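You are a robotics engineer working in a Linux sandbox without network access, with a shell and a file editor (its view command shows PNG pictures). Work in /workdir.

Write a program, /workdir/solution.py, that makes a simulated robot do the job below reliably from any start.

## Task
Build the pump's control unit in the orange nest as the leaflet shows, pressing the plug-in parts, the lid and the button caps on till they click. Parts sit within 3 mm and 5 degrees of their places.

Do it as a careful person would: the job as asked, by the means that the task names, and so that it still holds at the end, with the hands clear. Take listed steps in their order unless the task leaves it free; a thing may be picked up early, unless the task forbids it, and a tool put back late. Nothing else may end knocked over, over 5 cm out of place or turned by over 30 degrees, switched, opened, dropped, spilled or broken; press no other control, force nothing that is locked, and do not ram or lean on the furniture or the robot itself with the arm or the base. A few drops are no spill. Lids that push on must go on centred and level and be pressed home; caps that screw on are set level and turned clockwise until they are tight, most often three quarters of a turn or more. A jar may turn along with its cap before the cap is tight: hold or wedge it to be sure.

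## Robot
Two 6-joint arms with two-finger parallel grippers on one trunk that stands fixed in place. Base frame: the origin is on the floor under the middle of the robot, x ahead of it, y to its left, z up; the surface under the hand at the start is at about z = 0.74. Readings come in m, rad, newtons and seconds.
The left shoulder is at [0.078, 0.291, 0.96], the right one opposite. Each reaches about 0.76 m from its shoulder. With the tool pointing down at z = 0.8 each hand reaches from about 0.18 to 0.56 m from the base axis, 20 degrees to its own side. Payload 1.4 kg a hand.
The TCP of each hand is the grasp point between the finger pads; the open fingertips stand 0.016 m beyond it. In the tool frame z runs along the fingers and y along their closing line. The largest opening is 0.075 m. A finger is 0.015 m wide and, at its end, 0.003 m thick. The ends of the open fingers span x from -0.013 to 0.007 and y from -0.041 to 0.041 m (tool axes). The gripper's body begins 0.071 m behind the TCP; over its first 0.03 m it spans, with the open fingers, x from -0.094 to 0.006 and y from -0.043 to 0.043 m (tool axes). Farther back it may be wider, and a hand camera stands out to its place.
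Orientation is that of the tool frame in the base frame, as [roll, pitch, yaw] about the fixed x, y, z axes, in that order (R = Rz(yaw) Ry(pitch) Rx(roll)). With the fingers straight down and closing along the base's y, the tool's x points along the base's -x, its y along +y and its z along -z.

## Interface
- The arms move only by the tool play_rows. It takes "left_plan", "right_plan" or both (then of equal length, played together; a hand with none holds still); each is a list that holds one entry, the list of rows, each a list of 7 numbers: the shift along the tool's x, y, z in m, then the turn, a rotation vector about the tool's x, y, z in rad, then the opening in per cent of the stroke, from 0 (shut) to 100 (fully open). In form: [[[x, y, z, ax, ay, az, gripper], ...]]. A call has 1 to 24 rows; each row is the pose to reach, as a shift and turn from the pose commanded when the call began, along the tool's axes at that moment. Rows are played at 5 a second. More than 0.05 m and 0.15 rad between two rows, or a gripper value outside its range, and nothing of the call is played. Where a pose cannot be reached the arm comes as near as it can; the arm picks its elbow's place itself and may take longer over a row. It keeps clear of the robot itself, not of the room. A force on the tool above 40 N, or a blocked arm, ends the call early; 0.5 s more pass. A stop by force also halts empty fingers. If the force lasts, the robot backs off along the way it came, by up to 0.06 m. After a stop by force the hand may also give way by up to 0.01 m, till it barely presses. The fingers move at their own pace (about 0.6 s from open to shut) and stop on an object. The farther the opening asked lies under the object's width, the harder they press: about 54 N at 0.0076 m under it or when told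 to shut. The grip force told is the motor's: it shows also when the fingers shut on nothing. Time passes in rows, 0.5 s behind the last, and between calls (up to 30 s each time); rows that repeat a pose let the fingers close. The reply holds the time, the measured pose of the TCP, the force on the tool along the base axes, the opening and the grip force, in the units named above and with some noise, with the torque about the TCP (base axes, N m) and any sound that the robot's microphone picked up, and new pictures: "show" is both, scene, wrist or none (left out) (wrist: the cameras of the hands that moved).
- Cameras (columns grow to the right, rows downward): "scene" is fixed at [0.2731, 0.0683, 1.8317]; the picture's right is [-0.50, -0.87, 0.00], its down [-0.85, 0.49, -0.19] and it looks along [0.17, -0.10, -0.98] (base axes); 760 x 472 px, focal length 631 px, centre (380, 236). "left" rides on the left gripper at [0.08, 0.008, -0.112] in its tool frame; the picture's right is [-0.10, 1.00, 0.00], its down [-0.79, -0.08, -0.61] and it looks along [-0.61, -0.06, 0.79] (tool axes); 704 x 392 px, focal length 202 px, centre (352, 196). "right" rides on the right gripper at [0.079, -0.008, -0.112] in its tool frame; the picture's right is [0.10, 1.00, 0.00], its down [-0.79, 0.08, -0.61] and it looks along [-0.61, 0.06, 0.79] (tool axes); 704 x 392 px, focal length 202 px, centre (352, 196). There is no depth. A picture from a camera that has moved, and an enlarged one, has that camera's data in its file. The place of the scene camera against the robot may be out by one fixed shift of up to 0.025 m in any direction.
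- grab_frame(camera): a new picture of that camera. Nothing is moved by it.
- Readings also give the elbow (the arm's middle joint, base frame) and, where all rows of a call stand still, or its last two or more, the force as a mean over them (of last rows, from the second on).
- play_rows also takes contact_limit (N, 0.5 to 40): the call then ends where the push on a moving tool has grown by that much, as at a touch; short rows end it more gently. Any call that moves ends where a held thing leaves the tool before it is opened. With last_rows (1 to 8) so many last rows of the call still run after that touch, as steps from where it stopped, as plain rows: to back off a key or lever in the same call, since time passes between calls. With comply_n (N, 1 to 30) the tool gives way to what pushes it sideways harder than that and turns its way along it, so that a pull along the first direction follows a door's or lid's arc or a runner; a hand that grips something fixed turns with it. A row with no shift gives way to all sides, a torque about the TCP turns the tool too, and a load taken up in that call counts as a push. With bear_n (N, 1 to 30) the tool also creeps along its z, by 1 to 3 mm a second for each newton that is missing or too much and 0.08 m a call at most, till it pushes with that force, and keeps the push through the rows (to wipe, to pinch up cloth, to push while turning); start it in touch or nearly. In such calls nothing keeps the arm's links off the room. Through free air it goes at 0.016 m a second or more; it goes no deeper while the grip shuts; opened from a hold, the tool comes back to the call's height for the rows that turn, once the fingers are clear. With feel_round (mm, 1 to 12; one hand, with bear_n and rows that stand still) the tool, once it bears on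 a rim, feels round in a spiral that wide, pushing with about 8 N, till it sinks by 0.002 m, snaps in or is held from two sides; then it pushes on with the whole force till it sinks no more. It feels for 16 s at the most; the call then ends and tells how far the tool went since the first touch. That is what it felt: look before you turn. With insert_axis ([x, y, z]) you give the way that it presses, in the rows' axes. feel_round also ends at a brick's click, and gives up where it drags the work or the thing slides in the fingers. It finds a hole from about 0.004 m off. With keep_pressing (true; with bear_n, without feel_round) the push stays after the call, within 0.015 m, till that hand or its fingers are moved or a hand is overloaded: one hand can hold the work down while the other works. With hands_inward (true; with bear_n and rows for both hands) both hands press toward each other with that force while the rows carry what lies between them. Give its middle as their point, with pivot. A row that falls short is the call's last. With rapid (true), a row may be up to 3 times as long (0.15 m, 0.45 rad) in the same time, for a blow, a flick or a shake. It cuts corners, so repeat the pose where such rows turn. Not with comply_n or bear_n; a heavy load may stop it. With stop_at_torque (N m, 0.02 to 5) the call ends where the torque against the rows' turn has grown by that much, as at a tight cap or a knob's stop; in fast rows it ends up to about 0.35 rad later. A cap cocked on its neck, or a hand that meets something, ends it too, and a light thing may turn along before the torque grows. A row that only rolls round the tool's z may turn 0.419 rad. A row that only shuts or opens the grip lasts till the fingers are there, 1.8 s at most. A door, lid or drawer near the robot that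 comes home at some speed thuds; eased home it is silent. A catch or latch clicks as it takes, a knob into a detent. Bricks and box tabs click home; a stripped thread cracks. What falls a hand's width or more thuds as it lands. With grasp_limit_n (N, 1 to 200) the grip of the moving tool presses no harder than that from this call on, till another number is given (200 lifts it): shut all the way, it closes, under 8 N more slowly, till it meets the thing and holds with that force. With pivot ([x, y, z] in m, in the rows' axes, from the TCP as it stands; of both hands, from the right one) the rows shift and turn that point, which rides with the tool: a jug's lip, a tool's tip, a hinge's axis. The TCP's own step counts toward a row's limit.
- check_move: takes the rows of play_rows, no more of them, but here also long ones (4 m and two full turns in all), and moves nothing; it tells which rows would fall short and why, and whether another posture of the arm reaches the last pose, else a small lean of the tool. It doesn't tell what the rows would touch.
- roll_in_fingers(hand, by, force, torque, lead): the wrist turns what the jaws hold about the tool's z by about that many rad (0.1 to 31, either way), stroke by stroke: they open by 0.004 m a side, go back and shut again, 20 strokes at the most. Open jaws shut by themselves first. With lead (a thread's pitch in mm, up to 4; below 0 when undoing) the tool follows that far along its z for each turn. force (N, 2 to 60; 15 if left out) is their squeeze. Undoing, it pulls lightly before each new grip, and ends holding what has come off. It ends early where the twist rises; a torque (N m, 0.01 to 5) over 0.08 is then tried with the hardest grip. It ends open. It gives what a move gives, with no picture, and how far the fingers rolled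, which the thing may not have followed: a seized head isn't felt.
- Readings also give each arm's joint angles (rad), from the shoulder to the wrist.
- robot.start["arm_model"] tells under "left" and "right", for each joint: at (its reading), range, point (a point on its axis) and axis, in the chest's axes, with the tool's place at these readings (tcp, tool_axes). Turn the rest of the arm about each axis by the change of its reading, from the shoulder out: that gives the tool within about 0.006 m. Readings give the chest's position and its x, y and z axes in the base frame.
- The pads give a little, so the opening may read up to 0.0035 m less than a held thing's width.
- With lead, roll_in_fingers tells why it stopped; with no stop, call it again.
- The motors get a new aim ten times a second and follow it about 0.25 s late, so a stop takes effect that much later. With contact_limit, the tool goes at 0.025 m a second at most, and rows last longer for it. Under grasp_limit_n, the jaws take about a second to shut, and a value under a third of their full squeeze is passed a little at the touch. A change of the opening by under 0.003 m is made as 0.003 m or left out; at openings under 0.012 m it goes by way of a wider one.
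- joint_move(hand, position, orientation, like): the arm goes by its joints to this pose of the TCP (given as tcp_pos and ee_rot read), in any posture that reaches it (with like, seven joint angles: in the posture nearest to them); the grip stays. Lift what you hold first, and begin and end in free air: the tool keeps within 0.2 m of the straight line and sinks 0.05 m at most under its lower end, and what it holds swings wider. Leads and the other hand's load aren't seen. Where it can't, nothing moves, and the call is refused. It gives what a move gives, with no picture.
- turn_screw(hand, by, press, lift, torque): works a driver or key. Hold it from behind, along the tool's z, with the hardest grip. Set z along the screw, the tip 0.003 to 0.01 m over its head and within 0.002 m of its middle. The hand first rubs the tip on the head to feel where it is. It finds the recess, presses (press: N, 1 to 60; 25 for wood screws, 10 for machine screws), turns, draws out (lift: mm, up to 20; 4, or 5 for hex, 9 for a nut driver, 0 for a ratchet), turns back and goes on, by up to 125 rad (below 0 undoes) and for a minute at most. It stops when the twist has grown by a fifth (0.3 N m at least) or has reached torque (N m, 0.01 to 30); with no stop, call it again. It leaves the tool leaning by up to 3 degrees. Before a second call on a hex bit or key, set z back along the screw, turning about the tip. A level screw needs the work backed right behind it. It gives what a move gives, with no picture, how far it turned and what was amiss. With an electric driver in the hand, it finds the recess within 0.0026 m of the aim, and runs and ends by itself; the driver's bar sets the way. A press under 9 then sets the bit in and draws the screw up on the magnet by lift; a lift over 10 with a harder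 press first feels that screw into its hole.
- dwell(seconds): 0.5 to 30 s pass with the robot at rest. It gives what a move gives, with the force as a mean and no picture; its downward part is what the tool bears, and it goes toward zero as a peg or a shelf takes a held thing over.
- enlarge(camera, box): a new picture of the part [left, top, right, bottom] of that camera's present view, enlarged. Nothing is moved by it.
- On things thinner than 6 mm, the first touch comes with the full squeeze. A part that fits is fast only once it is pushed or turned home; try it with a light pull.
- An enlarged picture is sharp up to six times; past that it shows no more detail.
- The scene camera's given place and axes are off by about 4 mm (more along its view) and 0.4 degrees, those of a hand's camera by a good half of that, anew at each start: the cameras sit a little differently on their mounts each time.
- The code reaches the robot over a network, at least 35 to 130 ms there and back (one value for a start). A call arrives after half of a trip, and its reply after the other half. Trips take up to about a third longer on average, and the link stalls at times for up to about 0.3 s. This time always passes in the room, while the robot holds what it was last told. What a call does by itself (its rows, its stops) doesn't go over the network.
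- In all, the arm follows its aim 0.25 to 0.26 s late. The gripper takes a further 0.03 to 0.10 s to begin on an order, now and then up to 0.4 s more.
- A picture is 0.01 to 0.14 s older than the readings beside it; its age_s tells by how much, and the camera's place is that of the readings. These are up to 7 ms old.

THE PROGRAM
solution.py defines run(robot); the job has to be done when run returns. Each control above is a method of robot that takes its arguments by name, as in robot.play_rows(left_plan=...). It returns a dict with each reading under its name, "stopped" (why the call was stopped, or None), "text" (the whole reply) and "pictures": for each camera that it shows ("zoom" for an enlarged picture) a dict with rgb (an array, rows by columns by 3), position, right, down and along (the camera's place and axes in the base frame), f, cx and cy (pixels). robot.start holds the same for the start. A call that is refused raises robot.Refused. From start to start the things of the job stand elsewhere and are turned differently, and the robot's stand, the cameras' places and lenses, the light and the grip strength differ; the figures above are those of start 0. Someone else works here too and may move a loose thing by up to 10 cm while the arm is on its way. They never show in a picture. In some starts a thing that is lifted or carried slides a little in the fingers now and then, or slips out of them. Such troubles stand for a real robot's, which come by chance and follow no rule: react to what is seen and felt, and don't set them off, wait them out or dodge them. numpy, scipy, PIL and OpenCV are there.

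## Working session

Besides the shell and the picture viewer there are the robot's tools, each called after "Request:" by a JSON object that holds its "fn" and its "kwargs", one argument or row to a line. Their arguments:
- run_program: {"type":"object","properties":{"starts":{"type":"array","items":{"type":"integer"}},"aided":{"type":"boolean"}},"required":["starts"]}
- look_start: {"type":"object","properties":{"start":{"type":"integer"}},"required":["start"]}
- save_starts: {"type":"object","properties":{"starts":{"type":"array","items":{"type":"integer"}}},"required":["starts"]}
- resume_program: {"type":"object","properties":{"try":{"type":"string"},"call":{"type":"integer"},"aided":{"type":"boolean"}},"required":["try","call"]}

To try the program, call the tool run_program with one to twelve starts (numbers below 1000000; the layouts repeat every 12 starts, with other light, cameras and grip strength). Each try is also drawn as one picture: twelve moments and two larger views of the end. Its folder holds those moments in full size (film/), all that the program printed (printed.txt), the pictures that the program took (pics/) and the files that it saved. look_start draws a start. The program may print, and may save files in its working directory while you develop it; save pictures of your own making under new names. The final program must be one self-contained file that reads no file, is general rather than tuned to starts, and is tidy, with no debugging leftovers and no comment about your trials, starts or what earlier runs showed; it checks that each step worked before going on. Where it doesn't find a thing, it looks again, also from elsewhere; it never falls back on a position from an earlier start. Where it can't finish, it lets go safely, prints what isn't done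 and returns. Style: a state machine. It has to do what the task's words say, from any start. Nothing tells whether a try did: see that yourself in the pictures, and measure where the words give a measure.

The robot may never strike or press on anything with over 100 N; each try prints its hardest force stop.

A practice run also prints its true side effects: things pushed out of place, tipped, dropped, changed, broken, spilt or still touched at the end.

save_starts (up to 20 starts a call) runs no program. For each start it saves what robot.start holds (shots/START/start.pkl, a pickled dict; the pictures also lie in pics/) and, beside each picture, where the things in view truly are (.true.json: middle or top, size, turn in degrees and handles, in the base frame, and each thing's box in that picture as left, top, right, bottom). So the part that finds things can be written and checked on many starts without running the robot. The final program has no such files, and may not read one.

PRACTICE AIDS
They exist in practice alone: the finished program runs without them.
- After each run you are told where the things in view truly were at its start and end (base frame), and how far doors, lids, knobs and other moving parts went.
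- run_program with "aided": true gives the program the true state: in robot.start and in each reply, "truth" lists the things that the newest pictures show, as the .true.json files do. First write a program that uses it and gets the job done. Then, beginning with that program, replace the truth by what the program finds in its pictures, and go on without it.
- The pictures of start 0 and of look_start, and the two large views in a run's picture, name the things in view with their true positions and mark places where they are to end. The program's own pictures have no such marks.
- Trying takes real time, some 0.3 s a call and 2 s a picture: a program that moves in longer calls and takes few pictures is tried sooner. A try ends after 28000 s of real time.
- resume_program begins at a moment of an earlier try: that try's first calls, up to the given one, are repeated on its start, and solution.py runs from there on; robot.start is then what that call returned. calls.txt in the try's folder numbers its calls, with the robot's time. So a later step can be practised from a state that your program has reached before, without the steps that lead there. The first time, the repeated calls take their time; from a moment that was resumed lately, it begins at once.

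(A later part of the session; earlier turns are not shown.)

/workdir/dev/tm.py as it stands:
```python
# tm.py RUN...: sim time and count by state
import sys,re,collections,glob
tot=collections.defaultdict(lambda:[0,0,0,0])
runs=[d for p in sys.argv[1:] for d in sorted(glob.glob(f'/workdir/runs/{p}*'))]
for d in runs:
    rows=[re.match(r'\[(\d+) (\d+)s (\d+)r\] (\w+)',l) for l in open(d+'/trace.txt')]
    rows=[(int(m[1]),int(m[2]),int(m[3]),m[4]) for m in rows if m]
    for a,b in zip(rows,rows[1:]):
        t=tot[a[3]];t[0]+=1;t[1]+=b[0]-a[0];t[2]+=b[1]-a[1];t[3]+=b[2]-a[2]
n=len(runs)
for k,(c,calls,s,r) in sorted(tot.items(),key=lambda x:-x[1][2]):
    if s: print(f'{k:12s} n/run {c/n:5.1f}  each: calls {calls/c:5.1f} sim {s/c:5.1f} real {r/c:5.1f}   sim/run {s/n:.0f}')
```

Request:
{"fn": "run_program", "kwargs": {
  "starts": [60,61,62,63,64,65,66,67,68,69,70,71],
  "aided": true
}}

```text
start 60: the program ran to its end; ended at 1825 s after 901 calls; force stops 0; side effects: none; picture: runs/027_start60/film.png
truly, at the start (base frame, m): black case middle [0.447, 0.318, 0.75], turned -103.0 degrees; heat sink middle [0.634, 0.463, 0.756], turned 100.0 degrees; circuit board middle [0.631, 0.285, 0.754], turned -40.0 degrees; capacitor middle [0.387, 0.016, 0.75], turned -155.0 degrees; relay middle [0.475, -0.042, 0.746], turned -124.0 degrees; fuse carrier middle [0.74, -0.192, 0.746], turned 107.0 degrees; number display middle [0.419, -0.114, 0.749], turned 140.0 degrees; blue lid middle [0.607, -0.128, 0.763], turned 64.0 degrees; red button cap middle [0.33, 0.02, 0.746], turned -21.0 degrees; yellow button cap middle [0.638, 0.036, 0.746], turned 165.0 degrees; white button cap middle [0.425, -0.252, 0.746], turned -120.0 degrees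; white button cap middle [0.446, -0.311, 0.746], turned -106.0 degrees
truly, at the end (base frame, m): black case middle [0.519, 0.1, 0.758], turned -90.0 degrees; capacitor middle [0.492, 0.057, 0.774], turned -50.0 degrees; number display middle [0.547, 0.102, 0.776], turned -90.0 degrees; blue lid middle [0.528, 0.1, 0.785], turned -90.0 degrees; red button cap middle [0.499, 0.145, 0.804], turned 33.0 degrees; yellow button cap middle [0.499, 0.115, 0.804], turned -5.0 degrees; white button cap middle [0.5, 0.085, 0.804], turned 132.0 degrees; white button cap middle [0.5, 0.055, 0.804], turned -72.0 degrees
the control unit is built

start 61: the program ran to its end; ended at 213 s after 96 calls; force stops 0; side effects: none; picture: runs/027_start61/film.png
truly, at the start (base frame, m): black case middle [0.549, 0.215, 0.75], turned -170.0 degrees; heat sink middle [0.674, 0.196, 0.756], turned -16.0 degrees; circuit board middle [0.578, 0.409, 0.754], turned -115.0 degrees; capacitor middle [0.382, 0.187, 0.75], turned -39.0 degrees; relay middle [0.38, -0.017, 0.746], turned -121.0 degrees; fuse carrier middle [0.574, -0.42, 0.746], turned -159.0 degrees; number display middle [0.329, -0.338, 0.749], turned 9.0 degrees; blue lid middle [0.618, -0.184, 0.763], turned 42.0 degrees; red button cap middle [0.332, 0.022, 0.746], turned -146.0 degrees; yellow button cap middle [0.327, -0.088, 0.746], turned 179.0 degrees; white button cap middle [0.401, -0.106, 0.746], turned -23.0 degrees; white button cap middle [0.511, -0.408, 0.746], turned -164.0 degrees
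truly, at the end (base frame, m): black case middle [0.549, 0.215, 0.75], turned -170.0 degrees; heat sink middle [0.674, 0.196, 0.756], turned -16.0 degrees; circuit board middle [0.578, 0.409, 0.754], turned -115.0 degrees; relay middle [0.409, 0.028, 0.746], turned -110.0 degrees; fuse carrier middle [0.414, -0.451, 0.746], turned -158.0 degrees; number display middle [0.329, -0.338, 0.749], turned 9.0 degrees; blue lid middle [0.618, -0.184, 0.763], turned 42.0 degrees; red button cap middle [0.332, 0.022, 0.746], turned -146.0 degrees; yellow button cap middle [0.327, -0.088, 0.746], turned 179.0 degrees; white button cap middle [0.401, -0.106, 0.746], turned -23.0 degrees; white button cap middle [0.511, -0.408, 0.746], turned -164.0 degrees; relay carton middle [0.84, -0.47, 0.785], turned -97.0 degrees
~~^^
  File "solution.py", line 1907, in on_seat
    return np.linalg.norm((self.part.pose - self.seat(self.nest))[:3, 3]) < 0.015
                                            ~~~~~~~~~^^^^^^^^^^^
  File "solution.py", line 1443, in seat
    return nest @ (base.place if base else np.eye(4)) @ self.part.seat
           ~~~~~^~~~~~~~~~~~~~~~~~~~~~~~~~~~~~~~~~~~~
ValueError: matmul: Input operand 1 does not have enough dimensions (has 0, gufunc core with signature (n?,k),(k,m?)->(n?,m?) requires 1)

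start 62: the program ran to its end; ended at 1546 s after 789 calls; force stops 0; side effects: none; picture: runs/027_start62/film.png
truly, at the start (base frame, m): black case middle [0.371, 0.178, 0.75], turned 32.0 degrees; heat sink middle [0.604, 0.142, 0.756], turned 25.0 degrees; circuit board middle [0.568, 0.247, 0.754], turned -165.0 degrees; capacitor middle [0.306, -0.282, 0.75], turned 76.0 degrees; relay middle [0.361, -0.397, 0.746], turned 145.0 degrees; fuse carrier middle [0.439, -0.438, 0.746], turned -12.0 degrees; number display middle [0.239, -0.108, 0.749], turned -114.0 degrees; blue lid middle [0.584, -0.218, 0.763], turned 105.0 degrees; red button cap middle [0.607, -0.456, 0.746], turned -14.0 degrees; yellow button cap middle [0.456, -0.261, 0.746], turned 115.0 degrees; white button cap middle [0.262, -0.201, 0.746], turned -171.0 degrees; white button cap middle [0.342, -0.138, 0.746], turned 176.0 degrees
truly, at the end (base frame, m): black case middle [0.519, 0.0, 0.758], turned -90.0 degrees; circuit board middle [0.52, -0.011, 0.771], turned -90.0 degrees; number display middle [0.548, 0.001, 0.776], turned 89.0 degrees; blue lid middle [0.528, 0.0, 0.785], turned -91.0 degrees; red button cap middle [0.5, 0.045, 0.804], turned 44.0 degrees; white button cap middle [0.499, -0.015, 0.804], turned -172.0 degrees; white button cap middle [0.499, -0.045, 0.804], turned 161.0 degrees
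the control unit is built

start 63: the program ran to its end; ended at 1962 s after 1001 calls; force stops 4, the hardest at 75 N; side effects: none; picture: runs/027_start63/film.png
truly, at the start (base frame, m): black case middle [0.29, 0.307, 0.75], turned -119.0 degrees; heat sink middle [0.477, 0.483, 0.756], turned 155.0 degrees; circuit board middle [0.569, 0.283, 0.754], turned 19.0 degrees; capacitor middle [0.632, -0.285, 0.75], turned -42.0 degrees; relay middle [0.475, -0.034, 0.746], turned 90.0 degrees; fuse carrier middle [0.438, -0.117, 0.746], turned 101.0 degrees; number display middle [0.35, -0.125, 0.749], turned -70.0 degrees; blue lid middle [0.608, -0.159, 0.763], turned -88.0 degrees; red button cap middle [0.405, 0.037, 0.746], turned -48.0 degrees; yellow button cap middle [0.467, -0.226, 0.746], turned -51.0 degrees; white button cap middle [0.591, -0.411, 0.746], turned -83.0 degrees; white button cap middle [0.518, -0.258, 0.746], turned 23.0 degrees
truly, at the end (base frame, m): black case middle [0.519, 0.1, 0.758], turned -90.0 degrees; circuit board middle [0.519, 0.09, 0.771], turned -90.0 degrees; capacitor middle [0.492, 0.057, 0.774], turned 164.0 degrees; relay middle [0.485, 0.115, 0.771], turned -90.0 degrees; fuse carrier middle [0.531, 0.055, 0.768], turned 90.0 degrees; number display middle [0.547, 0.103, 0.776], turned 90.0 degrees; blue lid middle [0.528, 0.101, 0.785], turned -90.0 degrees; red button cap middle [0.499, 0.145, 0.804], turned -2.0 degrees; yellow button cap middle [0.499, 0.115, 0.804], turned -143.0 degrees; white button cap middle [0.5, 0.085, 0.804], turned 172.0 degrees; white button cap middle [0.5, 0.055, 0.804], turned 48.0 degrees
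the control unit is built

start 64: the program ran to its end; ended at 1574 s after 816 calls; force stops 0; side effects: none; picture: runs/027_start64/film.png
truly, at the start (base frame, m): black case middle [0.313, 0.242, 0.75], turned 16.0 degrees; heat sink middle [0.606, 0.239, 0.756], turned 101.0 degrees; circuit board middle [0.629, 0.467, 0.754], turned 95.0 degrees; capacitor middle [0.646, 0.102, 0.75], turned -117.0 degrees; relay middle [0.518, -0.284, 0.746], turned 47.0 degrees; fuse carrier middle [0.354, -0.149, 0.746], turned 55.0 degrees; number display middle [0.409, -0.018, 0.749], turned -68.0 degrees; blue lid middle [0.558, -0.066, 0.763], turned 18.0 degrees; red button cap middle [0.292, -0.01, 0.746], turned 137.0 degrees; yellow button cap middle [0.496, -0.384, 0.746], turned -41.0 degrees; white button cap middle [0.735, -0.16, 0.746], turned 19.0 degrees; white button cap middle [0.497, -0.239, 0.746], turned 20.0 degrees
truly, at the end (base frame, m): black case middle [0.519, 0.1, 0.758], turned -90.0 degrees; heat sink middle [0.519, 0.152, 0.768], turned 90.0 degrees; circuit board middle [0.519, 0.09, 0.771], turned -90.0 degrees; relay middle [0.485, 0.115, 0.771], turned -91.0 degrees; number display middle [0.547, 0.103, 0.776], turned 90.0 degrees; blue lid middle [0.528, 0.101, 0.785], turned -89.0 degrees; red button cap middle [0.499, 0.145, 0.804], turned -176.0 degrees; yellow button cap middle [0.499, 0.115, 0.804], turned -47.0 degrees; white button cap middle [0.5, 0.055, 0.804], turned -92.0 degrees; white button cap middle [0.5, 0.085, 0.804], turned -10.0 degrees
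the control unit is built

start 65: the program ran to its end; ended at 1716 s after 876 calls; force stops 0; side effects: none; picture: runs/027_start65/film.png
truly, at the start (base frame, m): black case middle [0.485, 0.345, 0.75], turned 168.0 degrees; heat sink middle [0.422, 0.526, 0.756], turned -145.0 degrees; circuit board middle [0.68, 0.417, 0.754], turned 141.0 degrees; capacitor middle [0.425, 0.113, 0.75], turned -40.0 degrees; relay middle [0.445, 0.221, 0.746], turned 117.0 degrees; fuse carrier middle [0.439, 0.172, 0.746], turned -154.0 degrees; number display middle [0.525, -0.04, 0.749], turned 82.0 degrees; blue lid middle [0.656, -0.074, 0.763], turned 102.0 degrees; red button cap middle [0.442, -0.119, 0.746], turned -63.0 degrees; yellow button cap middle [0.456, -0.009, 0.746], turned 18.0 degrees; white button cap middle [0.344, -0.01, 0.746], turned 46.0 degrees; white button cap middle [0.361, 0.039, 0.746], turned -175.0 degrees
truly, at the end (base frame, m): black case middle [0.569, 0.15, 0.758], turned -90.0 degrees; circuit board middle [0.57, 0.14, 0.771], turned -90.0 degrees; number display middle [0.46, 0.191, 0.757], turned -169.0 degrees; blue lid middle [0.578, 0.15, 0.785], turned -90.0 degrees; red button cap middle [0.55, 0.195, 0.804], turned -93.0 degrees; yellow button cap middle [0.55, 0.165, 0.804], turned 40.0 degrees; white button cap middle [0.549, 0.105, 0.804], turned 53.0 degrees; white button cap middle [0.549, 0.135, 0.804], turned 49.0 degrees
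the control unit is built

start 66: the program ran to its end; ended at 2206 s after 1158 calls; force stops 0; side effects: cu key1 is still touched; picture: runs/027_start66/film.png
truly, at the start (base frame, m): black case middle [0.389, 0.128, 0.75], turned -90.0 degrees; heat sink middle [0.636, 0.168, 0.756], turned -37.0 degrees; circuit board middle [0.417, 0.311, 0.754], turned 92.0 degrees; capacitor middle [0.4, -0.212, 0.75], turned 158.0 degrees; relay middle [0.272, -0.147, 0.746], turned -78.0 degrees; fuse carrier middle [0.314, -0.298, 0.746], turned -95.0 degrees; number display middle [0.371, -0.062, 0.749], turned 85.0 degrees; blue lid middle [0.567, -0.269, 0.763], turned -41.0 degrees; red button cap middle [0.639, -0.076, 0.746], turned 81.0 degrees; yellow button cap middle [0.413, -0.424, 0.746], turned -145.0 degrees; white button cap middle [0.533, -0.387, 0.746], turned -179.0 degrees; white button cap middle [0.597, -0.456, 0.746], turned 150.0 degrees
truly, at the end (base frame, m): black case middle [0.52, -0.05, 0.758], turned -90.0 degrees; heat sink middle [0.519, 0.001, 0.768], turned -90.0 degrees; circuit board middle [0.52, -0.061, 0.771], turned -90.0 degrees; capacitor middle [0.494, -0.093, 0.775], turned 17.0 degrees; relay middle [0.486, -0.037, 0.771], turned -90.0 degrees; fuse carrier middle [0.532, -0.097, 0.769], turned -90.0 degrees; number display middle [0.548, -0.049, 0.776], turned 90.0 degrees; blue lid middle [0.529, -0.05, 0.785], turned -89.0 degrees; red button cap middle [0.499, -0.006, 0.804], turned 76.0 degrees; yellow button cap middle [0.5, -0.035, 0.816], turned -108.0 degrees; white button cap middle [0.533, -0.387, 0.746], turned -179.0 degrees; white button cap middle [0.597, -0.456, 0.746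], turned 150.0 degrees; leaflet middle [0.83, -0.135, 0.873], turned -89.0 degrees
gave up: end

start 67: the program ran to its end; ended at 1619 s after 828 calls; force stops 0; side effects: none; picture: runs/027_start67/film.png
truly, at the start (base frame, m): black case middle [0.497, 0.311, 0.75], turned 96.0 degrees; heat sink middle [0.301, 0.311, 0.756], turned 91.0 degrees; circuit board middle [0.624, 0.289, 0.754], turned 0.0 degrees; capacitor middle [0.311, -0.112, 0.75], turned -100.0 degrees; relay middle [0.449, -0.224, 0.746], turned 165.0 degrees; fuse carrier middle [0.632, 0.062, 0.746], turned 67.0 degrees; number display middle [0.693, -0.02, 0.749], turned 49.0 degrees; blue lid middle [0.579, -0.096, 0.763], turned -113.0 degrees; red button cap middle [0.522, -0.229, 0.746], turned -72.0 degrees; yellow button cap middle [0.583, -0.296, 0.746], turned -58.0 degrees; white button cap middle [0.365, 0.105, 0.746], turned 120.0 degrees; white button cap middle [0.449, -0.078, 0.746], turned 34.0 degrees
truly, at the end (base frame, m): black case middle [0.519, 0.101, 0.758], turned -90.0 degrees; heat sink middle [0.519, 0.153, 0.768], turned -90.0 degrees; circuit board middle [0.52, 0.091, 0.771], turned -90.0 degrees; fuse carrier middle [0.532, 0.055, 0.768], turned 90.0 degrees; number display middle [0.548, 0.103, 0.776], turned 90.0 degrees; blue lid middle [0.528, 0.101, 0.785], turned -90.0 degrees; red button cap middle [0.499, 0.145, 0.804], turned -79.0 degrees; yellow button cap middle [0.499, 0.115, 0.804], turned -139.0 degrees; white button cap middle [0.5, 0.055, 0.804], turned -36.0 degrees; white button cap middle [0.499, 0.085, 0.804], turned 34.0 degrees
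the control unit is built

start 68: the program ran to its end; ended at 2204 s after 1102 calls; force stops 0; side effects: cu key1 is still touched; picture: runs/027_start68/film.png
truly, at the start (base frame, m): black case middle [0.412, 0.295, 0.75], turned -25.0 degrees; heat sink middle [0.537, 0.438, 0.756], turned 140.0 degrees; circuit board middle [0.661, 0.224, 0.754], turned 15.0 degrees; capacitor middle [0.397, -0.113, 0.75], turned 143.0 degrees; relay middle [0.399, -0.023, 0.746], turned 44.0 degrees; fuse carrier middle [0.371, -0.247, 0.746], turned 122.0 degrees; number display middle [0.69, -0.335, 0.749], turned 149.0 degrees; blue lid middle [0.595, -0.152, 0.763], turned 173.0 degrees; red button cap middle [0.454, -0.352, 0.746], turned 93.0 degrees; yellow button cap middle [0.537, -0.407, 0.746], turned 90.0 degrees; white button cap middle [0.319, -0.23, 0.746], turned 63.0 degrees; white button cap middle [0.46, -0.09, 0.746], turned -110.0 degrees
truly, at the end (base frame, m): black case middle [0.569, 0.05, 0.758], turned -90.0 degrees; number display middle [0.597, 0.053, 0.776], turned -90.0 degrees; blue lid middle [0.578, 0.051, 0.785], turned -90.0 degrees; red button cap middle [0.549, 0.095, 0.804], turned -23.0 degrees; yellow button cap middle [0.535, -0.406, 0.763], turned 89.0 degrees; white button cap middle [0.319, -0.23, 0.746], turned 63.0 degrees; white button cap middle [0.46, -0.09, 0.746], turned -110.0 degrees; relay carton middle [0.89, -0.47, 0.785], turned -97.0 degrees
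gave up: end

start 69: the program ran to its end; ended at 526 s after 267 calls; force stops 0; side effects: none; picture: runs/027_start69/film.png
truly, at the start (base frame, m): black case middle [0.457, 0.551, 0.75], turned 80.0 degrees; heat sink middle [0.285, 0.307, 0.756], turned -34.0 degrees; circuit board middle [0.607, 0.391, 0.754], turned 83.0 degrees; capacitor middle [0.438, 0.265, 0.75], turned -99.0 degrees; relay middle [0.498, -0.304, 0.746], turned -123.0 degrees; fuse carrier middle [0.252, -0.145, 0.746], turned -73.0 degrees; number display middle [0.656, -0.126, 0.749], turned 97.0 degrees; blue lid middle [0.555, -0.067, 0.763], turned 95.0 degrees; red button cap middle [0.435, -0.127, 0.746], turned -32.0 degrees; yellow button cap middle [0.73, -0.163, 0.746], turned -20.0 degrees; white button cap middle [0.53, -0.219, 0.746], turned -4.0 degrees; white button cap middle [0.649, 0.092, 0.746], turned 85.0 degrees
truly, at the end (base frame, m): black case middle [0.519, 0.151, 0.758], turned -90.0 degrees; heat sink middle [0.519, 0.203, 0.768], turned -90.0 degrees; circuit board middle [0.395, 0.303, 0.765], turned 85.0 degrees; capacitor middle [0.366, 0.257, 0.75], turned 42.0 degrees; relay middle [0.498, -0.304, 0.746], turned -123.0 degrees; fuse carrier middle [0.446, 0.387, 0.746], turned 2.0 degrees; number display middle [0.656, -0.126, 0.749], turned 97.0 degrees; blue lid middle [0.555, -0.067, 0.763], turned 95.0 degrees; red button cap middle [0.435, -0.127, 0.746], turned -32.0 degrees; yellow button cap middle [0.73, -0.163, 0.746], turned -20.0 degrees; white button cap middle [0.53, -0.219, 0.746], turned -4.0 degrees; white button cap middle [0.351, 0.409, 0.746], turned 124.0 degrees
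gave up: too many plans for the board

start 70: the program ran to its end; ended at 1971 s after 1028 calls; force stops 0; side effects: none; picture: runs/027_start70/film.png
truly, at the start (base frame, m): black case middle [0.273, 0.223, 0.75], turned -58.0 degrees; heat sink middle [0.625, 0.314, 0.756], turned 114.0 degrees; circuit board middle [0.477, 0.449, 0.754], turned -172.0 degrees; capacitor middle [0.682, 0.116, 0.75], turned -162.0 degrees; relay middle [0.254, 0.014, 0.746], turned 167.0 degrees; fuse carrier middle [0.361, -0.1, 0.746], turned -77.0 degrees; number display middle [0.4, -0.042, 0.749], turned 8.0 degrees; blue lid middle [0.628, -0.172, 0.763], turned 99.0 degrees; red button cap middle [0.457, -0.154, 0.746], turned -152.0 degrees; yellow button cap middle [0.557, -0.377, 0.746], turned 148.0 degrees; white button cap middle [0.504, -0.074, 0.746], turned 106.0 degrees; white button cap middle [0.639, 0.036, 0.746], turned 42.0 degrees
truly, at the end (base frame, m): black case middle [0.519, 0.1, 0.758], turned -90.0 degrees; heat sink middle [0.519, 0.151, 0.768], turned -90.0 degrees; circuit board middle [0.519, 0.089, 0.771], turned -90.0 degrees; capacitor middle [0.492, 0.056, 0.774], turned -161.0 degrees; blue lid middle [0.528, 0.1, 0.785], turned -89.0 degrees; yellow button cap middle [0.499, 0.114, 0.804], turned -64.0 degrees; white button cap middle [0.5, 0.084, 0.804], turned -128.0 degrees; white button cap middle [0.5, 0.054, 0.804], turned 36.0 degrees
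the control unit is built

start 71: the program ran to its end; ended at 1925 s after 950 calls; force stops 0; side effects: none; picture: runs/027_start71/film.png
truly, at the start (base frame, m): black case middle [0.527, 0.455, 0.75], turned -52.0 degrees; heat sink middle [0.61, 0.317, 0.756], turned -8.0 degrees; circuit board middle [0.65, 0.115, 0.754], turned -98.0 degrees; capacitor middle [0.364, 0.148, 0.75], turned 91.0 degrees; relay middle [0.343, 0.014, 0.746], turned 51.0 degrees; fuse carrier middle [0.559, -0.231, 0.746], turned 128.0 degrees; number display middle [0.411, -0.037, 0.749], turned 118.0 degrees; blue lid middle [0.626, -0.04, 0.763], turned -87.0 degrees; red button cap middle [0.405, 0.052, 0.746], turned 90.0 degrees; yellow button cap middle [0.455, -0.185, 0.746], turned -147.0 degrees; white button cap middle [0.672, -0.148, 0.746], turned 144.0 degrees; white button cap middle [0.404, -0.107, 0.746], turned 97.0 degrees
truly, at the end (base frame, m): black case middle [0.519, 0.15, 0.758], turned -90.0 degrees; number display middle [0.547, 0.153, 0.776], turned -90.0 degrees; blue lid middle [0.528, 0.151, 0.785], turned -90.0 degrees; red button cap middle [0.499, 0.195, 0.804], turned -25.0 degrees; yellow button cap middle [0.499, 0.165, 0.804], turned -153.0 degrees; white button cap middle [0.34, -0.002, 0.746], turned -80.0 degrees; white button cap middle [0.5, 0.105, 0.804], turned 143.0 degrees
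gave up: dev cap first white cap
the control unit is built
```

```bash
cd /workdir; cat dev/tr.sh; python3 dev/tm.py 027 | tail -30; tail -40 runs/027_start61/trace.txt | cut -c1-220
```

```text
#!/bin/bash
# tr.sh RUN from to [exclude-pattern]
awk -v a=${2:-0} -v b=${3:-99999} '/^\[/{c=substr($1,2)+0} c>=a&&c<=b' /workdir/runs/$1/trace.txt | grep -v "${4:-^      fit\|^      >}" | grep -v 'choose' | sed -E 's/^\[([0-9]+) [0-9]+s [0-9]+r\] ([a-z_]+).*/\n\1 \2/; s/ +/ /g; s/\[ /[/g; s/ \]/]/g; s/([0-9]\.[0-9])[0-9]/\1/g; s/ False//; s/; the commanded pose is now the measured one//' | tr '\n' '|' | sed -E 's/\|\|/\n/g; s/\| /; /g' | awk '{ if (length($0)<22) printf "%s, ", $0; else print }' | cut -c1-${W:-330}
pick         n/run  23.8  each: calls   9.9 sim  21.6 real  20.1   sim/run 514
align        n/run  11.8  each: calls  20.1 sim  35.6 real  56.0   sim/run 418
set_down     n/run  10.2  each: calls   7.1 sim  13.8 real  15.4   sim/run 141
carry        n/run  22.2  each: calls   3.1 sim   6.0 real   9.7   sim/run 134
calibrate    n/run   1.0  each: calls  44.2 sim 106.1 real 151.0   sim/run 106
insert       n/run  10.4  each: calls   3.9 sim   8.1 real  14.8   sim/run 84
release      n/run   9.6  each: calls   3.8 sim   7.1 real   8.9   sim/run 68
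look         n/run  12.5  each: calls   2.3 sim   4.8 real   7.5   sim/run 60
survey       n/run   1.0  each: calls  13.8 sim  25.9 real  48.6   sim/run 26
check        n/run   9.7  each: calls   2.0 sim   1.7 real   2.8   sim/run 17
lost         n/run   3.5  each: calls   2.0 sim   2.9 real   4.3   sim/run 10
look_for_top n/run   1.3  each: calls   2.7 sim   5.4 real   5.1   sim/run 7
put_aside    n/run   0.9  each: calls   1.8 sim   5.3 real   7.0   sim/run 5
recover      n/run   1.2  each: calls   2.3 sim   3.7 real   3.3   sim/run 5
push_home    n/run   0.1  each: calls  21.0 sim  40.0 real  47.0   sim/run 3
prepare      n/run   1.0  each: calls   2.0 sim   2.5 real   2.4   sim/run 2
plan         n/run  23.1  each: calls   0.0 sim   0.0 real   0.9   sim/run 1
search_nest  n/run   0.1  each: calls   3.0 sim   5.0 real  34.0   sim/run 0
[76 172s 259r] choose display
[76 172s 259r] look red cap
      fit 78 recognise/red=0.85
[78 175s 263r] choose red cap
[78 175s 263r] look yellow cap
      fit 80 recognise/yellow=0.69
[80 178s 267r] choose yellow cap
[80 178s 267r] look first white cap
      fit 82 recognise/white=0.71
[82 180s 272r] choose first white cap
[82 180s 272r] look second white cap
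      fit 84 recognise/white=0.80
[84 184s 277r] choose second white cap
[84 184s 296r] fetch fuse carrier
[84 184s 298r] pick fuse carrier
      fit 86 find_again/brown=0.66
[92 206s 313r] carry fuse carrier
[92 206s 313r] put_aside fuse carrier
      > 94 stopped in row 8 (right hand): the held thing left the tool; the commanded pose is now the measured one
move interrupted: stopped in row 8 (right hand): the held thing left the tool; the commanded pose is now the measured one
[94 210s 319r] recover fuse carrier
Traceback (most recent call last):
  File "solution.py", line 2192, in run
    try: job.run(state); break
         ~~~~~~~^^^^^^^
  File "solution.py", line 1414, in run
    state = state()
  File "solution.py", line 2166, in g
    out = f(job)
  File "solution.py", line 1902, in recover
    return self.look if part.pose is None else self.check if self.on_seat() else self.lost
                                                             ~~~~~~~~~~~~^^
  File "solution.py", line 1907, in on_seat
    return np.linalg.norm((self.part.pose - self.seat(self.nest))[:3, 3]) < 0.015
                                            ~~~~~~~~~^^^^^^^^^^^
  File "solution.py", line 1443, in seat
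    return nest @ (base.place if base else np.eye(4)) @ self.part.seat
           ~~~~~^~~~~~~~~~~~~~~~~~~~~~~~~~~~~~~~~~~~~
ValueError: matmul: Input operand 1 does not have enough dimensions (has 0, gufunc core with signature (n?,k),(k,m?)->(n?,m?) requires 1)
```

```bash
cd /workdir && cat src/5_arm.py
```

```text
# ---------------------------------------------------------------- the arm's geometry
# Joint angles: azimuth, shoulder, elbow, wrist pitch, wrist roll, spin.

SIDE = {'left': 1, 'right': -1}
DOWN = np.diag([-1.0, 1, -1])
LOWEST = np.array([-2.5, -1.5, 0.42, -1.536, -1.536, -2.059])
HIGHEST = np.array([2.5, 2.059, 3.0, 1.536, 1.536, 2.059])
AXES = [2, 1, 1, 1, 0, 2]
STIFFNESS = np.array([80, 80, 80, 11, 11, 11])
STICTION = np.array([0.24, 0.65, 0.45, 0.33, 0.32, 0.38]) * DEG
SCATTER = np.array([0.09, 0.15, 0.3, 0.19, 0.1, 0.1]) * DEG
SHAKEN = np.array([1, 0, 0, 1, 1, 1])
SAG = np.array([0, 0.1, 0.03, 0.3, 0, 0]) * DEG
HANG = np.array([0, 0, 0, 0.07, 0.135, 0]) * DEG
BACKLASH = np.array([0.16, 0, 0, 0, 0, 0]) * DEG
WEIGHTS = ((0, (0, 0, 0)), (11.8, (0, 0, 0.132)), (9.8, (0.12, 0, 0.05)), (4.4, (0, 0, -0.05)), (3.4, (0, 0, -0.03)),
           (6.9, (0, 0, -0.07)))
UPPER_ARM, FOREARM, WRIST, HAND = 0.264, (0.245, 0.06), 0.074, np.array([0.044, 0, 0.1663])
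CAMERA = np.array([0.0795, 0, -0.1127])
WIDEST = 0.075


def shoulder(side):
    return np.array([0.06, 0.3 * side, 0.96])


def stand(points):
    """The height over the bench of the robot's own stand, with a margin."""
    return 0.132 * (points[..., 0] < 0.172) * (np.abs(points[..., 1]) < 0.42)


def links(side, q):
    """The frames of the six joints and of the tool."""
    steps = (pose(rot('z', q[0]), shoulder(side)),
             pose(rot('y', q[1]), (0.02, 0, 0)),
             pose(rot('y', q[2] - math.pi / 2), (0, 0, UPPER_ARM)),
             pose(rot('y', q[3] - math.pi / 2), (FOREARM[0], 0, FOREARM[1])),
             pose(rot('x', q[4]), (0, 0, -WRIST)),
             pose(rot('z', q[5])),
             pose(DOWN, DOWN @ HAND))
    return list(itertools.accumulate(steps, np.matmul))


def jacobian(frames, point):
    axes = np.array([T[:3, k] for T, k in zip(frames, AXES)])
    return np.c_[np.cross(axes, point - np.array([T[:3, 3] for T in frames[:6]])), axes].T


def flexure(side, q):
    """How far the joints give under the arm's weight, and how they turn for a shift of the tool."""
    frames = links(side, q)
    centres = np.array([apply(T, centre) for T, (_, centre) in zip(frames, WEIGHTS)])
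    weights = np.array([weight for weight, _ in WEIGHTS])
    moments = np.array([weights[k:] @ (centres[k:] - frames[k][:3, 3]) for k in range(6)])
    J = jacobian(frames, frames[6][:3, 3])
    torque = (np.cross(UP, moments) * J[3:].T).sum(1)
    return SAG * torque + HANG * np.tanh(torque / 0.05), np.linalg.solve(J.T @ J + 1e-6 * np.eye(6), J[:3].T)


def joints_for(side, T):
    """The joint angles for tool poses; the elbow is straight where they are out of reach."""
    x, z = -T[..., :3, 0], T[..., :3, 2]
    wrist = T[..., :3, 3] - T[..., :3, :3] @ HAND - shoulder(side)
    azimuth = np.arctan2(wrist[..., 1], wrist[..., 0])
    out = np.stack([np.cos(azimuth), np.sin(azimuth), 0 * azimuth], -1)
    pitch = np.arctan2(-(z * out).sum(-1), -z[..., 2])
    roll = np.arcsin(np.clip((z * np.cross(UP, out)).sum(-1), -1, 1))
    ahead = np.cos(pitch)[..., None] * out - np.sin(pitch)[..., None] * UP
    spin = np.arctan2((x * np.cross(ahead, z)).sum(-1), (x * ahead).sum(-1))
    r = (wrist * out).sum(-1) - 0.02 + WRIST * np.sin(pitch)
    h = wrist[..., 2] + WRIST * np.cos(pitch)
    lower = math.hypot(*FOREARM)
    bend = np.arccos(np.clip((r * r + h * h - UPPER_ARM ** 2 - lower ** 2) / (2 * UPPER_ARM * lower), -1, 1))
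    lean = np.arctan2(r, h) - np.arctan2(lower * np.sin(bend), UPPER_ARM + lower * np.cos(bend))
    elbow = bend + math.atan2(FOREARM[1], FOREARM[0])
    return np.stack([azimuth, lean, elbow, pitch + math.pi - lean - elbow, roll, spin], -1)


def room(q):
    return np.minimum(q - LOWEST, HIGHEST - q)


def strain(q, least=0.08):
    """0 for an easy posture, more near the joints' ends, infinite at them."""
    cost = (ramp(room(q), 0.4, 0.08) ** 2).sum(-1) + 7 * ramp(q[..., 2], 56 * DEG, 29 * DEG) ** 2
    return np.where(room(q).min(-1) > least, cost, np.inf)


def gripper_solids(width):
    solids = [Block('hidden', (-94, 8), (-width / MM / 2 - 28, width / MM / 2 + 28), (-72, -49)),
              Block('hidden', (-94, 8), (-58, 58), (-101, -72))]
    sections = ((-50, -68, 3, 24), (-11.4, -30, 1.1, 7.8), (15.7, -7, 0.58, 2.95))
    for s in (-1, 1):
        for (z0, back0, in0, out0), (z1, back1, in1, out1) in zip(sections, sections[1:]):
            y = sorted(s * (width / MM / 2 + d) for d in (in0, out0))
            solids.append(Block('finger', (back0, 5.5), y, (z0, z1),
                                flare=(back0 - back1, 0, *(in0 - in1, out1 - out0)[::s])))
    return solids


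def hull_points():
    """Points on the shut gripper: x, y, z, the side that they move to as it opens, and the room that they need."""
    def line(a, b, step):
        return np.linspace(a, b, int(np.linalg.norm(np.subtract(a, b)) / step) + 2)

    def box(x, y, z):
        return np.array(np.meshgrid(x, line(*y, 12), z)).reshape(3, -1).T

    finger = [line((-10, y, 15.7), (5.5, y, 15.7), 4) for y in (0.3, 3)]
    for sections in (((5.5, 3, 15.7), (5.5, 7.8, -11), (5.5, 25, -52), (5.5, 25, -71)),
                     ((-10, 3, 15.7), (-32, 7.8, -11), (-72, 25, -52), (-94, 25, -71)),
                     ((5.5, 0.3, 15.7), (5.5, 1, -25)), ((-10, 0.3, 15.7), (-45, 1, -25))):
        finger += [line(a, b, 5 if a[2] > 0 else 9)[1:] for a, b in zip(sections, sections[1:])]
    finger = np.concatenate(finger)
    body = np.concatenate([box(x, (-50, 50), (-71, -101)) for x in (-94, 6)]
                          + [box(x, (-23, 23), z) for x, z in ((89, -105), (101, -122), (70, -120))])
    points = np.concatenate([finger, finger * [1, -1, 1], body])
    sides = np.repeat([1, -1, 0], [len(finger), len(finger), len(body)])
    margins = 1.5 + 4 * ramp(np.hypot(points[:, 0], points[:, 2] - 15.7), 12, 110)
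    return points * MM, sides, margins * MM


HULL, HULL_SIDES, HULL_MARGINS = hull_points()


def hull(opening):
    return HULL + np.outer(HULL_SIDES, (0, opening / 2, 0))


def camera_mount(side):
    return pose(rot('z', (90 + 5.6 * side) * DEG) @ rot('x', -37.75 * DEG), CAMERA + (0, 0.0078 * side, 0))


def camera_pose(shot):
    R = np.array([shot['right'], shot['down'], shot['along']]).T
    return pose(Rotation.from_matrix(R).as_matrix(), shot['position'])


# ---------------------------------------------------------------- moving an arm

class Interrupted(Exception):
    """The robot ended a move early."""


def row_length(twist):
    """The size of a step, in rows of a comfortable length."""
    return np.maximum(np.linalg.norm(twist[..., :3], axis=-1) / 0.04, np.linalg.norm(twist[..., 3:], axis=-1) / 0.125)


class Arm:
    """One arm with its camera. Joint angles are as the motors read them; poses are true ones."""

    def __init__(self, robot, hand):
        self.robot, self.hand, self.side = robot, hand, SIDE[hand]
        self.offsets, self.shift, self.slack = np.zeros(6), np.zeros(3), np.zeros(6)
        self.mount = self.seen_mount = camera_mount(self.side)
        self.gain = np.ones(3, np.float32)
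        self.opening, self.load, self.heard = WIDEST, np.zeros((0, 3)), ''
        self.read(robot.start)
        self.aim = self.q

    def read(self, reply):
        """Takes the joint angles from their own readings and from the tool's, which is finer."""
        T = pose(Rotation.from_euler('xyz', reply[self.hand + '_ee_rot']).as_matrix(), reply[self.hand + '_tcp_pos'])
        a, s = reply[self.hand + '_joint angles'], self.side
        q = np.array([-s * a[0], a[1], a[3], a[4], s * (a[5] - math.pi / 2), s * a[6]])
        frames, weight = links(s, q), np.repeat([7, 1], 3)
        J = jacobian(frames, T[:3, 3]) * weight[:, None]
        error = gap(frames[6], T, np.zeros(3)) * weight
        self.q = q + np.linalg.solve(J.T @ J + np.eye(6), J.T @ error)
        self.width = reply[self.hand + '_gripper_width']

    def frames(self, q, flexed=None):
        droop, per_shift = flexed or flexure(self.side, q)
        return links(self.side, q + self.offsets + droop + per_shift @ self.shift)

    def tool(self, q=None):
        return self.frames(self.q + self.slack if q is None else q)[6]

    def rough_joints(self, T):
        return joints_for(self.side, shifted(T, -self.shift)) - self.offsets

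    def joints(self, T):
        q = wanted = self.rough_joints(T)
        for _ in range(3 if wanted[2] > LOWEST[2] else 0):
            q = q + np.clip(wanted - self.rough_joints(self.tool(q)), -0.1, 0.1)
        return q

    def rates(self, point):
        """How a point of the tool moves and turns with each joint's reading."""
        T = self.tool(self.q)
        return np.array([gap(T, self.tool(self.q + 1e-3 * step), point) for step in np.eye(6)]).T / 1e-3

    def fingers(self):
        return gripper_solids(self.width), self.tool()

    # -------- pictures

    def develop(self, shot):
        self.q = joints_for(self.side, camera_pose(shot) @ inv(camera_mount(self.side)))
        return Picture(shot['rgb'] * self.gain, self.tool() @ self.mount, shot['f'], shot['cx'], shot['cy'])

    def frame(self):
        return self.develop(self.robot.grab_frame(camera=self.hand)['pictures'][self.hand])

    def zoom(self, points, margin):
        """An enlarged picture round these points."""
        shot = self.robot.start['pictures'][self.hand]
        whole = Picture(shot['rgb'], self.tool() @ self.mount, shot['f'], shot['cx'], shot['cy'])
        uv, pad = whole.project(points), margin / whole.grain(points)[:, None]
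        low, high = (uv - pad).min(0), (uv + pad).max(0)
        size = whole.size * np.clip(((high - low) / whole.size).max(), 1 / 6, 1)
        corner = np.clip((low + high - size) / 2, 0, whole.size - size)
        box = [int(round(v)) for v in (*corner, *(corner + size))]
        return self.develop(self.robot.enlarge(camera=self.hand, box=box)['pictures']['zoom'])

    # -------- plain moves

    def jump(self, q):
        """Goes to a posture by the robot's own joint move, which also tells us what it is commanded to."""
        T, s = links(self.side, q)[6], self.side
        like = [-s * q[0], q[1], 0, q[2], q[3], math.pi / 2 + s * q[4], s * q[5]]
        self.read(self.robot.joint_move(hand=self.hand, position=T[:3, 3].tolist(), like=[float(v) for v in like],
                                        orientation=Rotation.from_matrix(T[:3, :3]).as_euler('xyz').tolist()))
        self.aim = q

    def play(self, path):
        """Commands these postures, a row each, or more where a step is too long for one."""
        ahead = list(np.clip(path, LOWEST - (0, 0, 0.05, 0, 0, 0), HIGHEST))
        while ahead:
            start, rows = inv(links(self.side, self.aim)[6]), [np.zeros(6)]
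            while ahead and len(rows) <= 24 and np.linalg.norm(rows[-1][3:]) < 2:
                row = to_twist(start @ links(self.side, ahead[0])[6])
                if row_length(row - rows[-1]) > 1.18:
                    ahead.insert(0, (self.aim + ahead[0]) / 2)
                else:
                    rows.append(row)
                    self.aim = ahead.pop(0)
            plan = [[*row.tolist(), float(100 * self.opening / WIDEST)] for row in rows[1:]]
            reply = self.robot.play_rows(**{self.hand + '_plan': [plan]})
            self.heard += reply['text']
            self.read(reply)
            self.slack = -BACKLASH * np.tanh((self.aim - self.q) / 0.002)
            if reply['stopped']:
                self.aim = self.q
                raise Interrupted(reply['stopped'])

    def glide(self, waypoints, pace=1.0):
        """Follows straight lines in joint space, with a gentle start and end."""
        path = [self.aim, *np.clip(waypoints, LOWEST - (0, 0, 0.05, 0, 0, 0), HIGHEST)]
        path = np.concatenate([path[:1]] + [np.linspace(a, b, 7)[1:] for a, b in zip(path, path[1:])])
        tools = [links(self.side, q)[6] for q in path]
        steps = np.array([to_twist(inv(a) @ b) for a, b in zip(tools, tools[1:])])
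        along = np.r_[0, np.cumsum(row_length(steps) + 1e-6)]
        count = math.ceil(along[-1] / pace) + 2
        k = np.arange(count)
        speed = np.minimum(np.minimum(k + 1, count - k) / 3, 1)
        marks = np.cumsum(speed) / speed.sum() * along[-1]
        self.play(np.array([np.interp(np.r_[marks, along[-1]], along, joint) for joint in path.T]).T)

    def grip(self, opening):
        self.opening = min(opening, WIDEST)
        self.play([self.aim] * 4)

    def raised(self, q, by):
        """The posture that much higher, leaning outward if the arm needs it."""
        T = shifted(self.tool(q), by * UP)
        lean = 2 * DEG * np.array([math.sin(q[0]), -math.cos(q[0]), 0])
        for k in range(30):
            higher = self.joints(turned(T, k * lean, T[:3, 3]))
            if room(higher).min() > min(0.04, room(q).min() - 0.01):
                return higher
        return q - np.array([0, 2.5, 0, 0, 0, 0]) * by

    def above(self, q, level):
        """The posture raised till the gripper and its load are above a level."""
        points = np.concatenate([hull(self.opening), self.load])
        for _ in range(3):
            placed = apply(self.tool(q), points)
            short = (np.maximum(level, BENCH + stand(placed - (0.02, 0, 0))) - placed[:, 2]).max()
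            if short > MM:
                q = self.raised(q, short)
        return q

    def go(self, q, pace=1.0, via=()):
        """Glides to a posture, commanding as much more as friction will hold back."""
        before = via[-1] if len(via) else self.q
        self.glide([*via, q + STICTION * np.clip((q - before) / (0.5 * DEG), -1, 1)], pace)

    def go_straight(self, q, pace=0.4):
        a, b = self.tool(), self.tool(q)
        way = to_twist(inv(a) @ b)
        via = [self.joints(a @ from_twist(way * part)) for part in (0.25, 0.5, 0.75)]
        self.go(q, pace, [step for step in via if room(step).min() > -0.05])

    def lift(self, level):
        higher = self.above(self.q, level)
        if self.tool(higher)[2, 3] > self.tool()[2, 3] + 6 * MM:
            self.go_straight(higher)

    def travel(self, q, level):
        """Goes to above a posture, keeping above a level on the way."""
        self.lift(level)
        path = [self.above(step, level) for step in np.linspace(self.q, self.above(q, level), 7)[1:]]
        self.go(path[-1], 1.0, path[:-1])
        self.aim = self.q + np.clip(self.aim - self.q, -1.5 * STICTION, 1.5 * STICTION)

    # -------- fine moves

    def settle(self, goal, point, tolerance, axes=np.eye(3), tries=12):
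        """Brings a point of the tool to its place at the goal in spite of the joints' stick and slip.

        tolerance is three shifts in mm along `axes` and three turns in degrees. Every joint that
        moves lands a little at random, so each try moves only those that are worth it. The light
        joints get there with a fading shake, which leaves them in the middle of their friction.
        It ends early where the tool touches something."""
        scale = np.block([[axes.T, np.zeros((3, 3))], [np.zeros((3, 3)), np.eye(3)]])
        scale /= (np.array(tolerance) * np.repeat([MM, DEG], 3))[:, None]
        choices = np.array(list(itertools.product((0, 1), repeat=6)))[1:]
        extra, self.slack = np.zeros(6), np.zeros(6)
        for attempt in range(tries):
            error = scale @ gap(self.tool(), goal, point)
            if attempt and error @ error < 1:
                return True
            J = scale @ self.rates(point)
            steps = np.linalg.pinv(J * choices[:, None]) @ error * choices
            left = ((error - steps @ J.T) ** 2).sum(1)
            scatter = choices @ ((J * SCATTER) ** 2).sum(0)
            merit = np.where(left < 0.6, left + 0.3 * scatter, 1e3 + left) + 1e6 * (choices[:, 0] + attempt == 0)
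            step = steps[merit.argmin()]
            before, way = self.q, np.sign(step)
            push, shake = way * STICTION * (1 - SHAKEN), np.abs(way) * STICTION * SHAKEN
            aim = before + step + push + way * extra
            self.play([aim + size * shake for size in (3, -3, 2.5, -2, 1.5, -1, 0)])
            if (np.abs(self.aim - self.q) > 4 * STICTION + 0.3 * DEG).any():
                self.play([self.q] * 2)
                break
            moved = ((self.q - before) * way > 0.1 * DEG) | (shake != 0)
            self.aim = self.aim - 0.35 * moved * (self.aim - self.q - push)
            extra, self.slack = np.where(moved | (step == 0), 0, extra + 0.1 * DEG), np.zeros(6)
        return False

    def come_down(self, goal, point):
        """Lines up straight above a goal, and goes down to it."""
        q = self.joints(goal)
        above = self.raised(q, 0.02)
        self.go_straight(above, 0.5)
        self.settle(self.tool(above), point, (1.8, 1.8, 5, 2, 2, 1.5), tries=4)
        self.go_straight(q, 0.3)

    def skid(self, point):
        """The level direction in which the soft joints let a point of the tool slide when it is pushed onto something."""
        J = jacobian(self.frames(self.q), apply(self.tool(), point))[:3]
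        return unit(J / STIFFNESS @ J[2] * (1, 1, 0))

    def swung(self, T, point, by):
        """The tool pose reached from T by the shoulder joint alone when a point of the tool has risen by that much."""
        q = self.joints(T)
        start, step = self.tool(q), np.array([0, 1.0, 0, 0, 0, 0])
        rate = gap(start, self.tool(q + 0.01 * step), point)[2] / 0.01
        return self.tool(q + step * by / rate) @ inv(start) @ T

    def lower(self, point, by):
        """Lowers a point of the tool by the shoulder joint alone, so that the others stay where they are."""
        aim = self.q.copy()
        aim[1] += STICTION[1] - by / self.rates(point)[2, 1]
        self.play(np.linspace(self.aim, aim, 7)[[1, 2, 3, 4, 5, 6, 6]])

    def press(self, point, force, pace=0.15):
        """Pushes straight down at a point of the tool, by commanding what the soft joints will give."""
        J = jacobian(self.frames(self.q), apply(self.tool(), point))
        self.glide([self.q - force * J[2] / STIFFNESS], pace)
```

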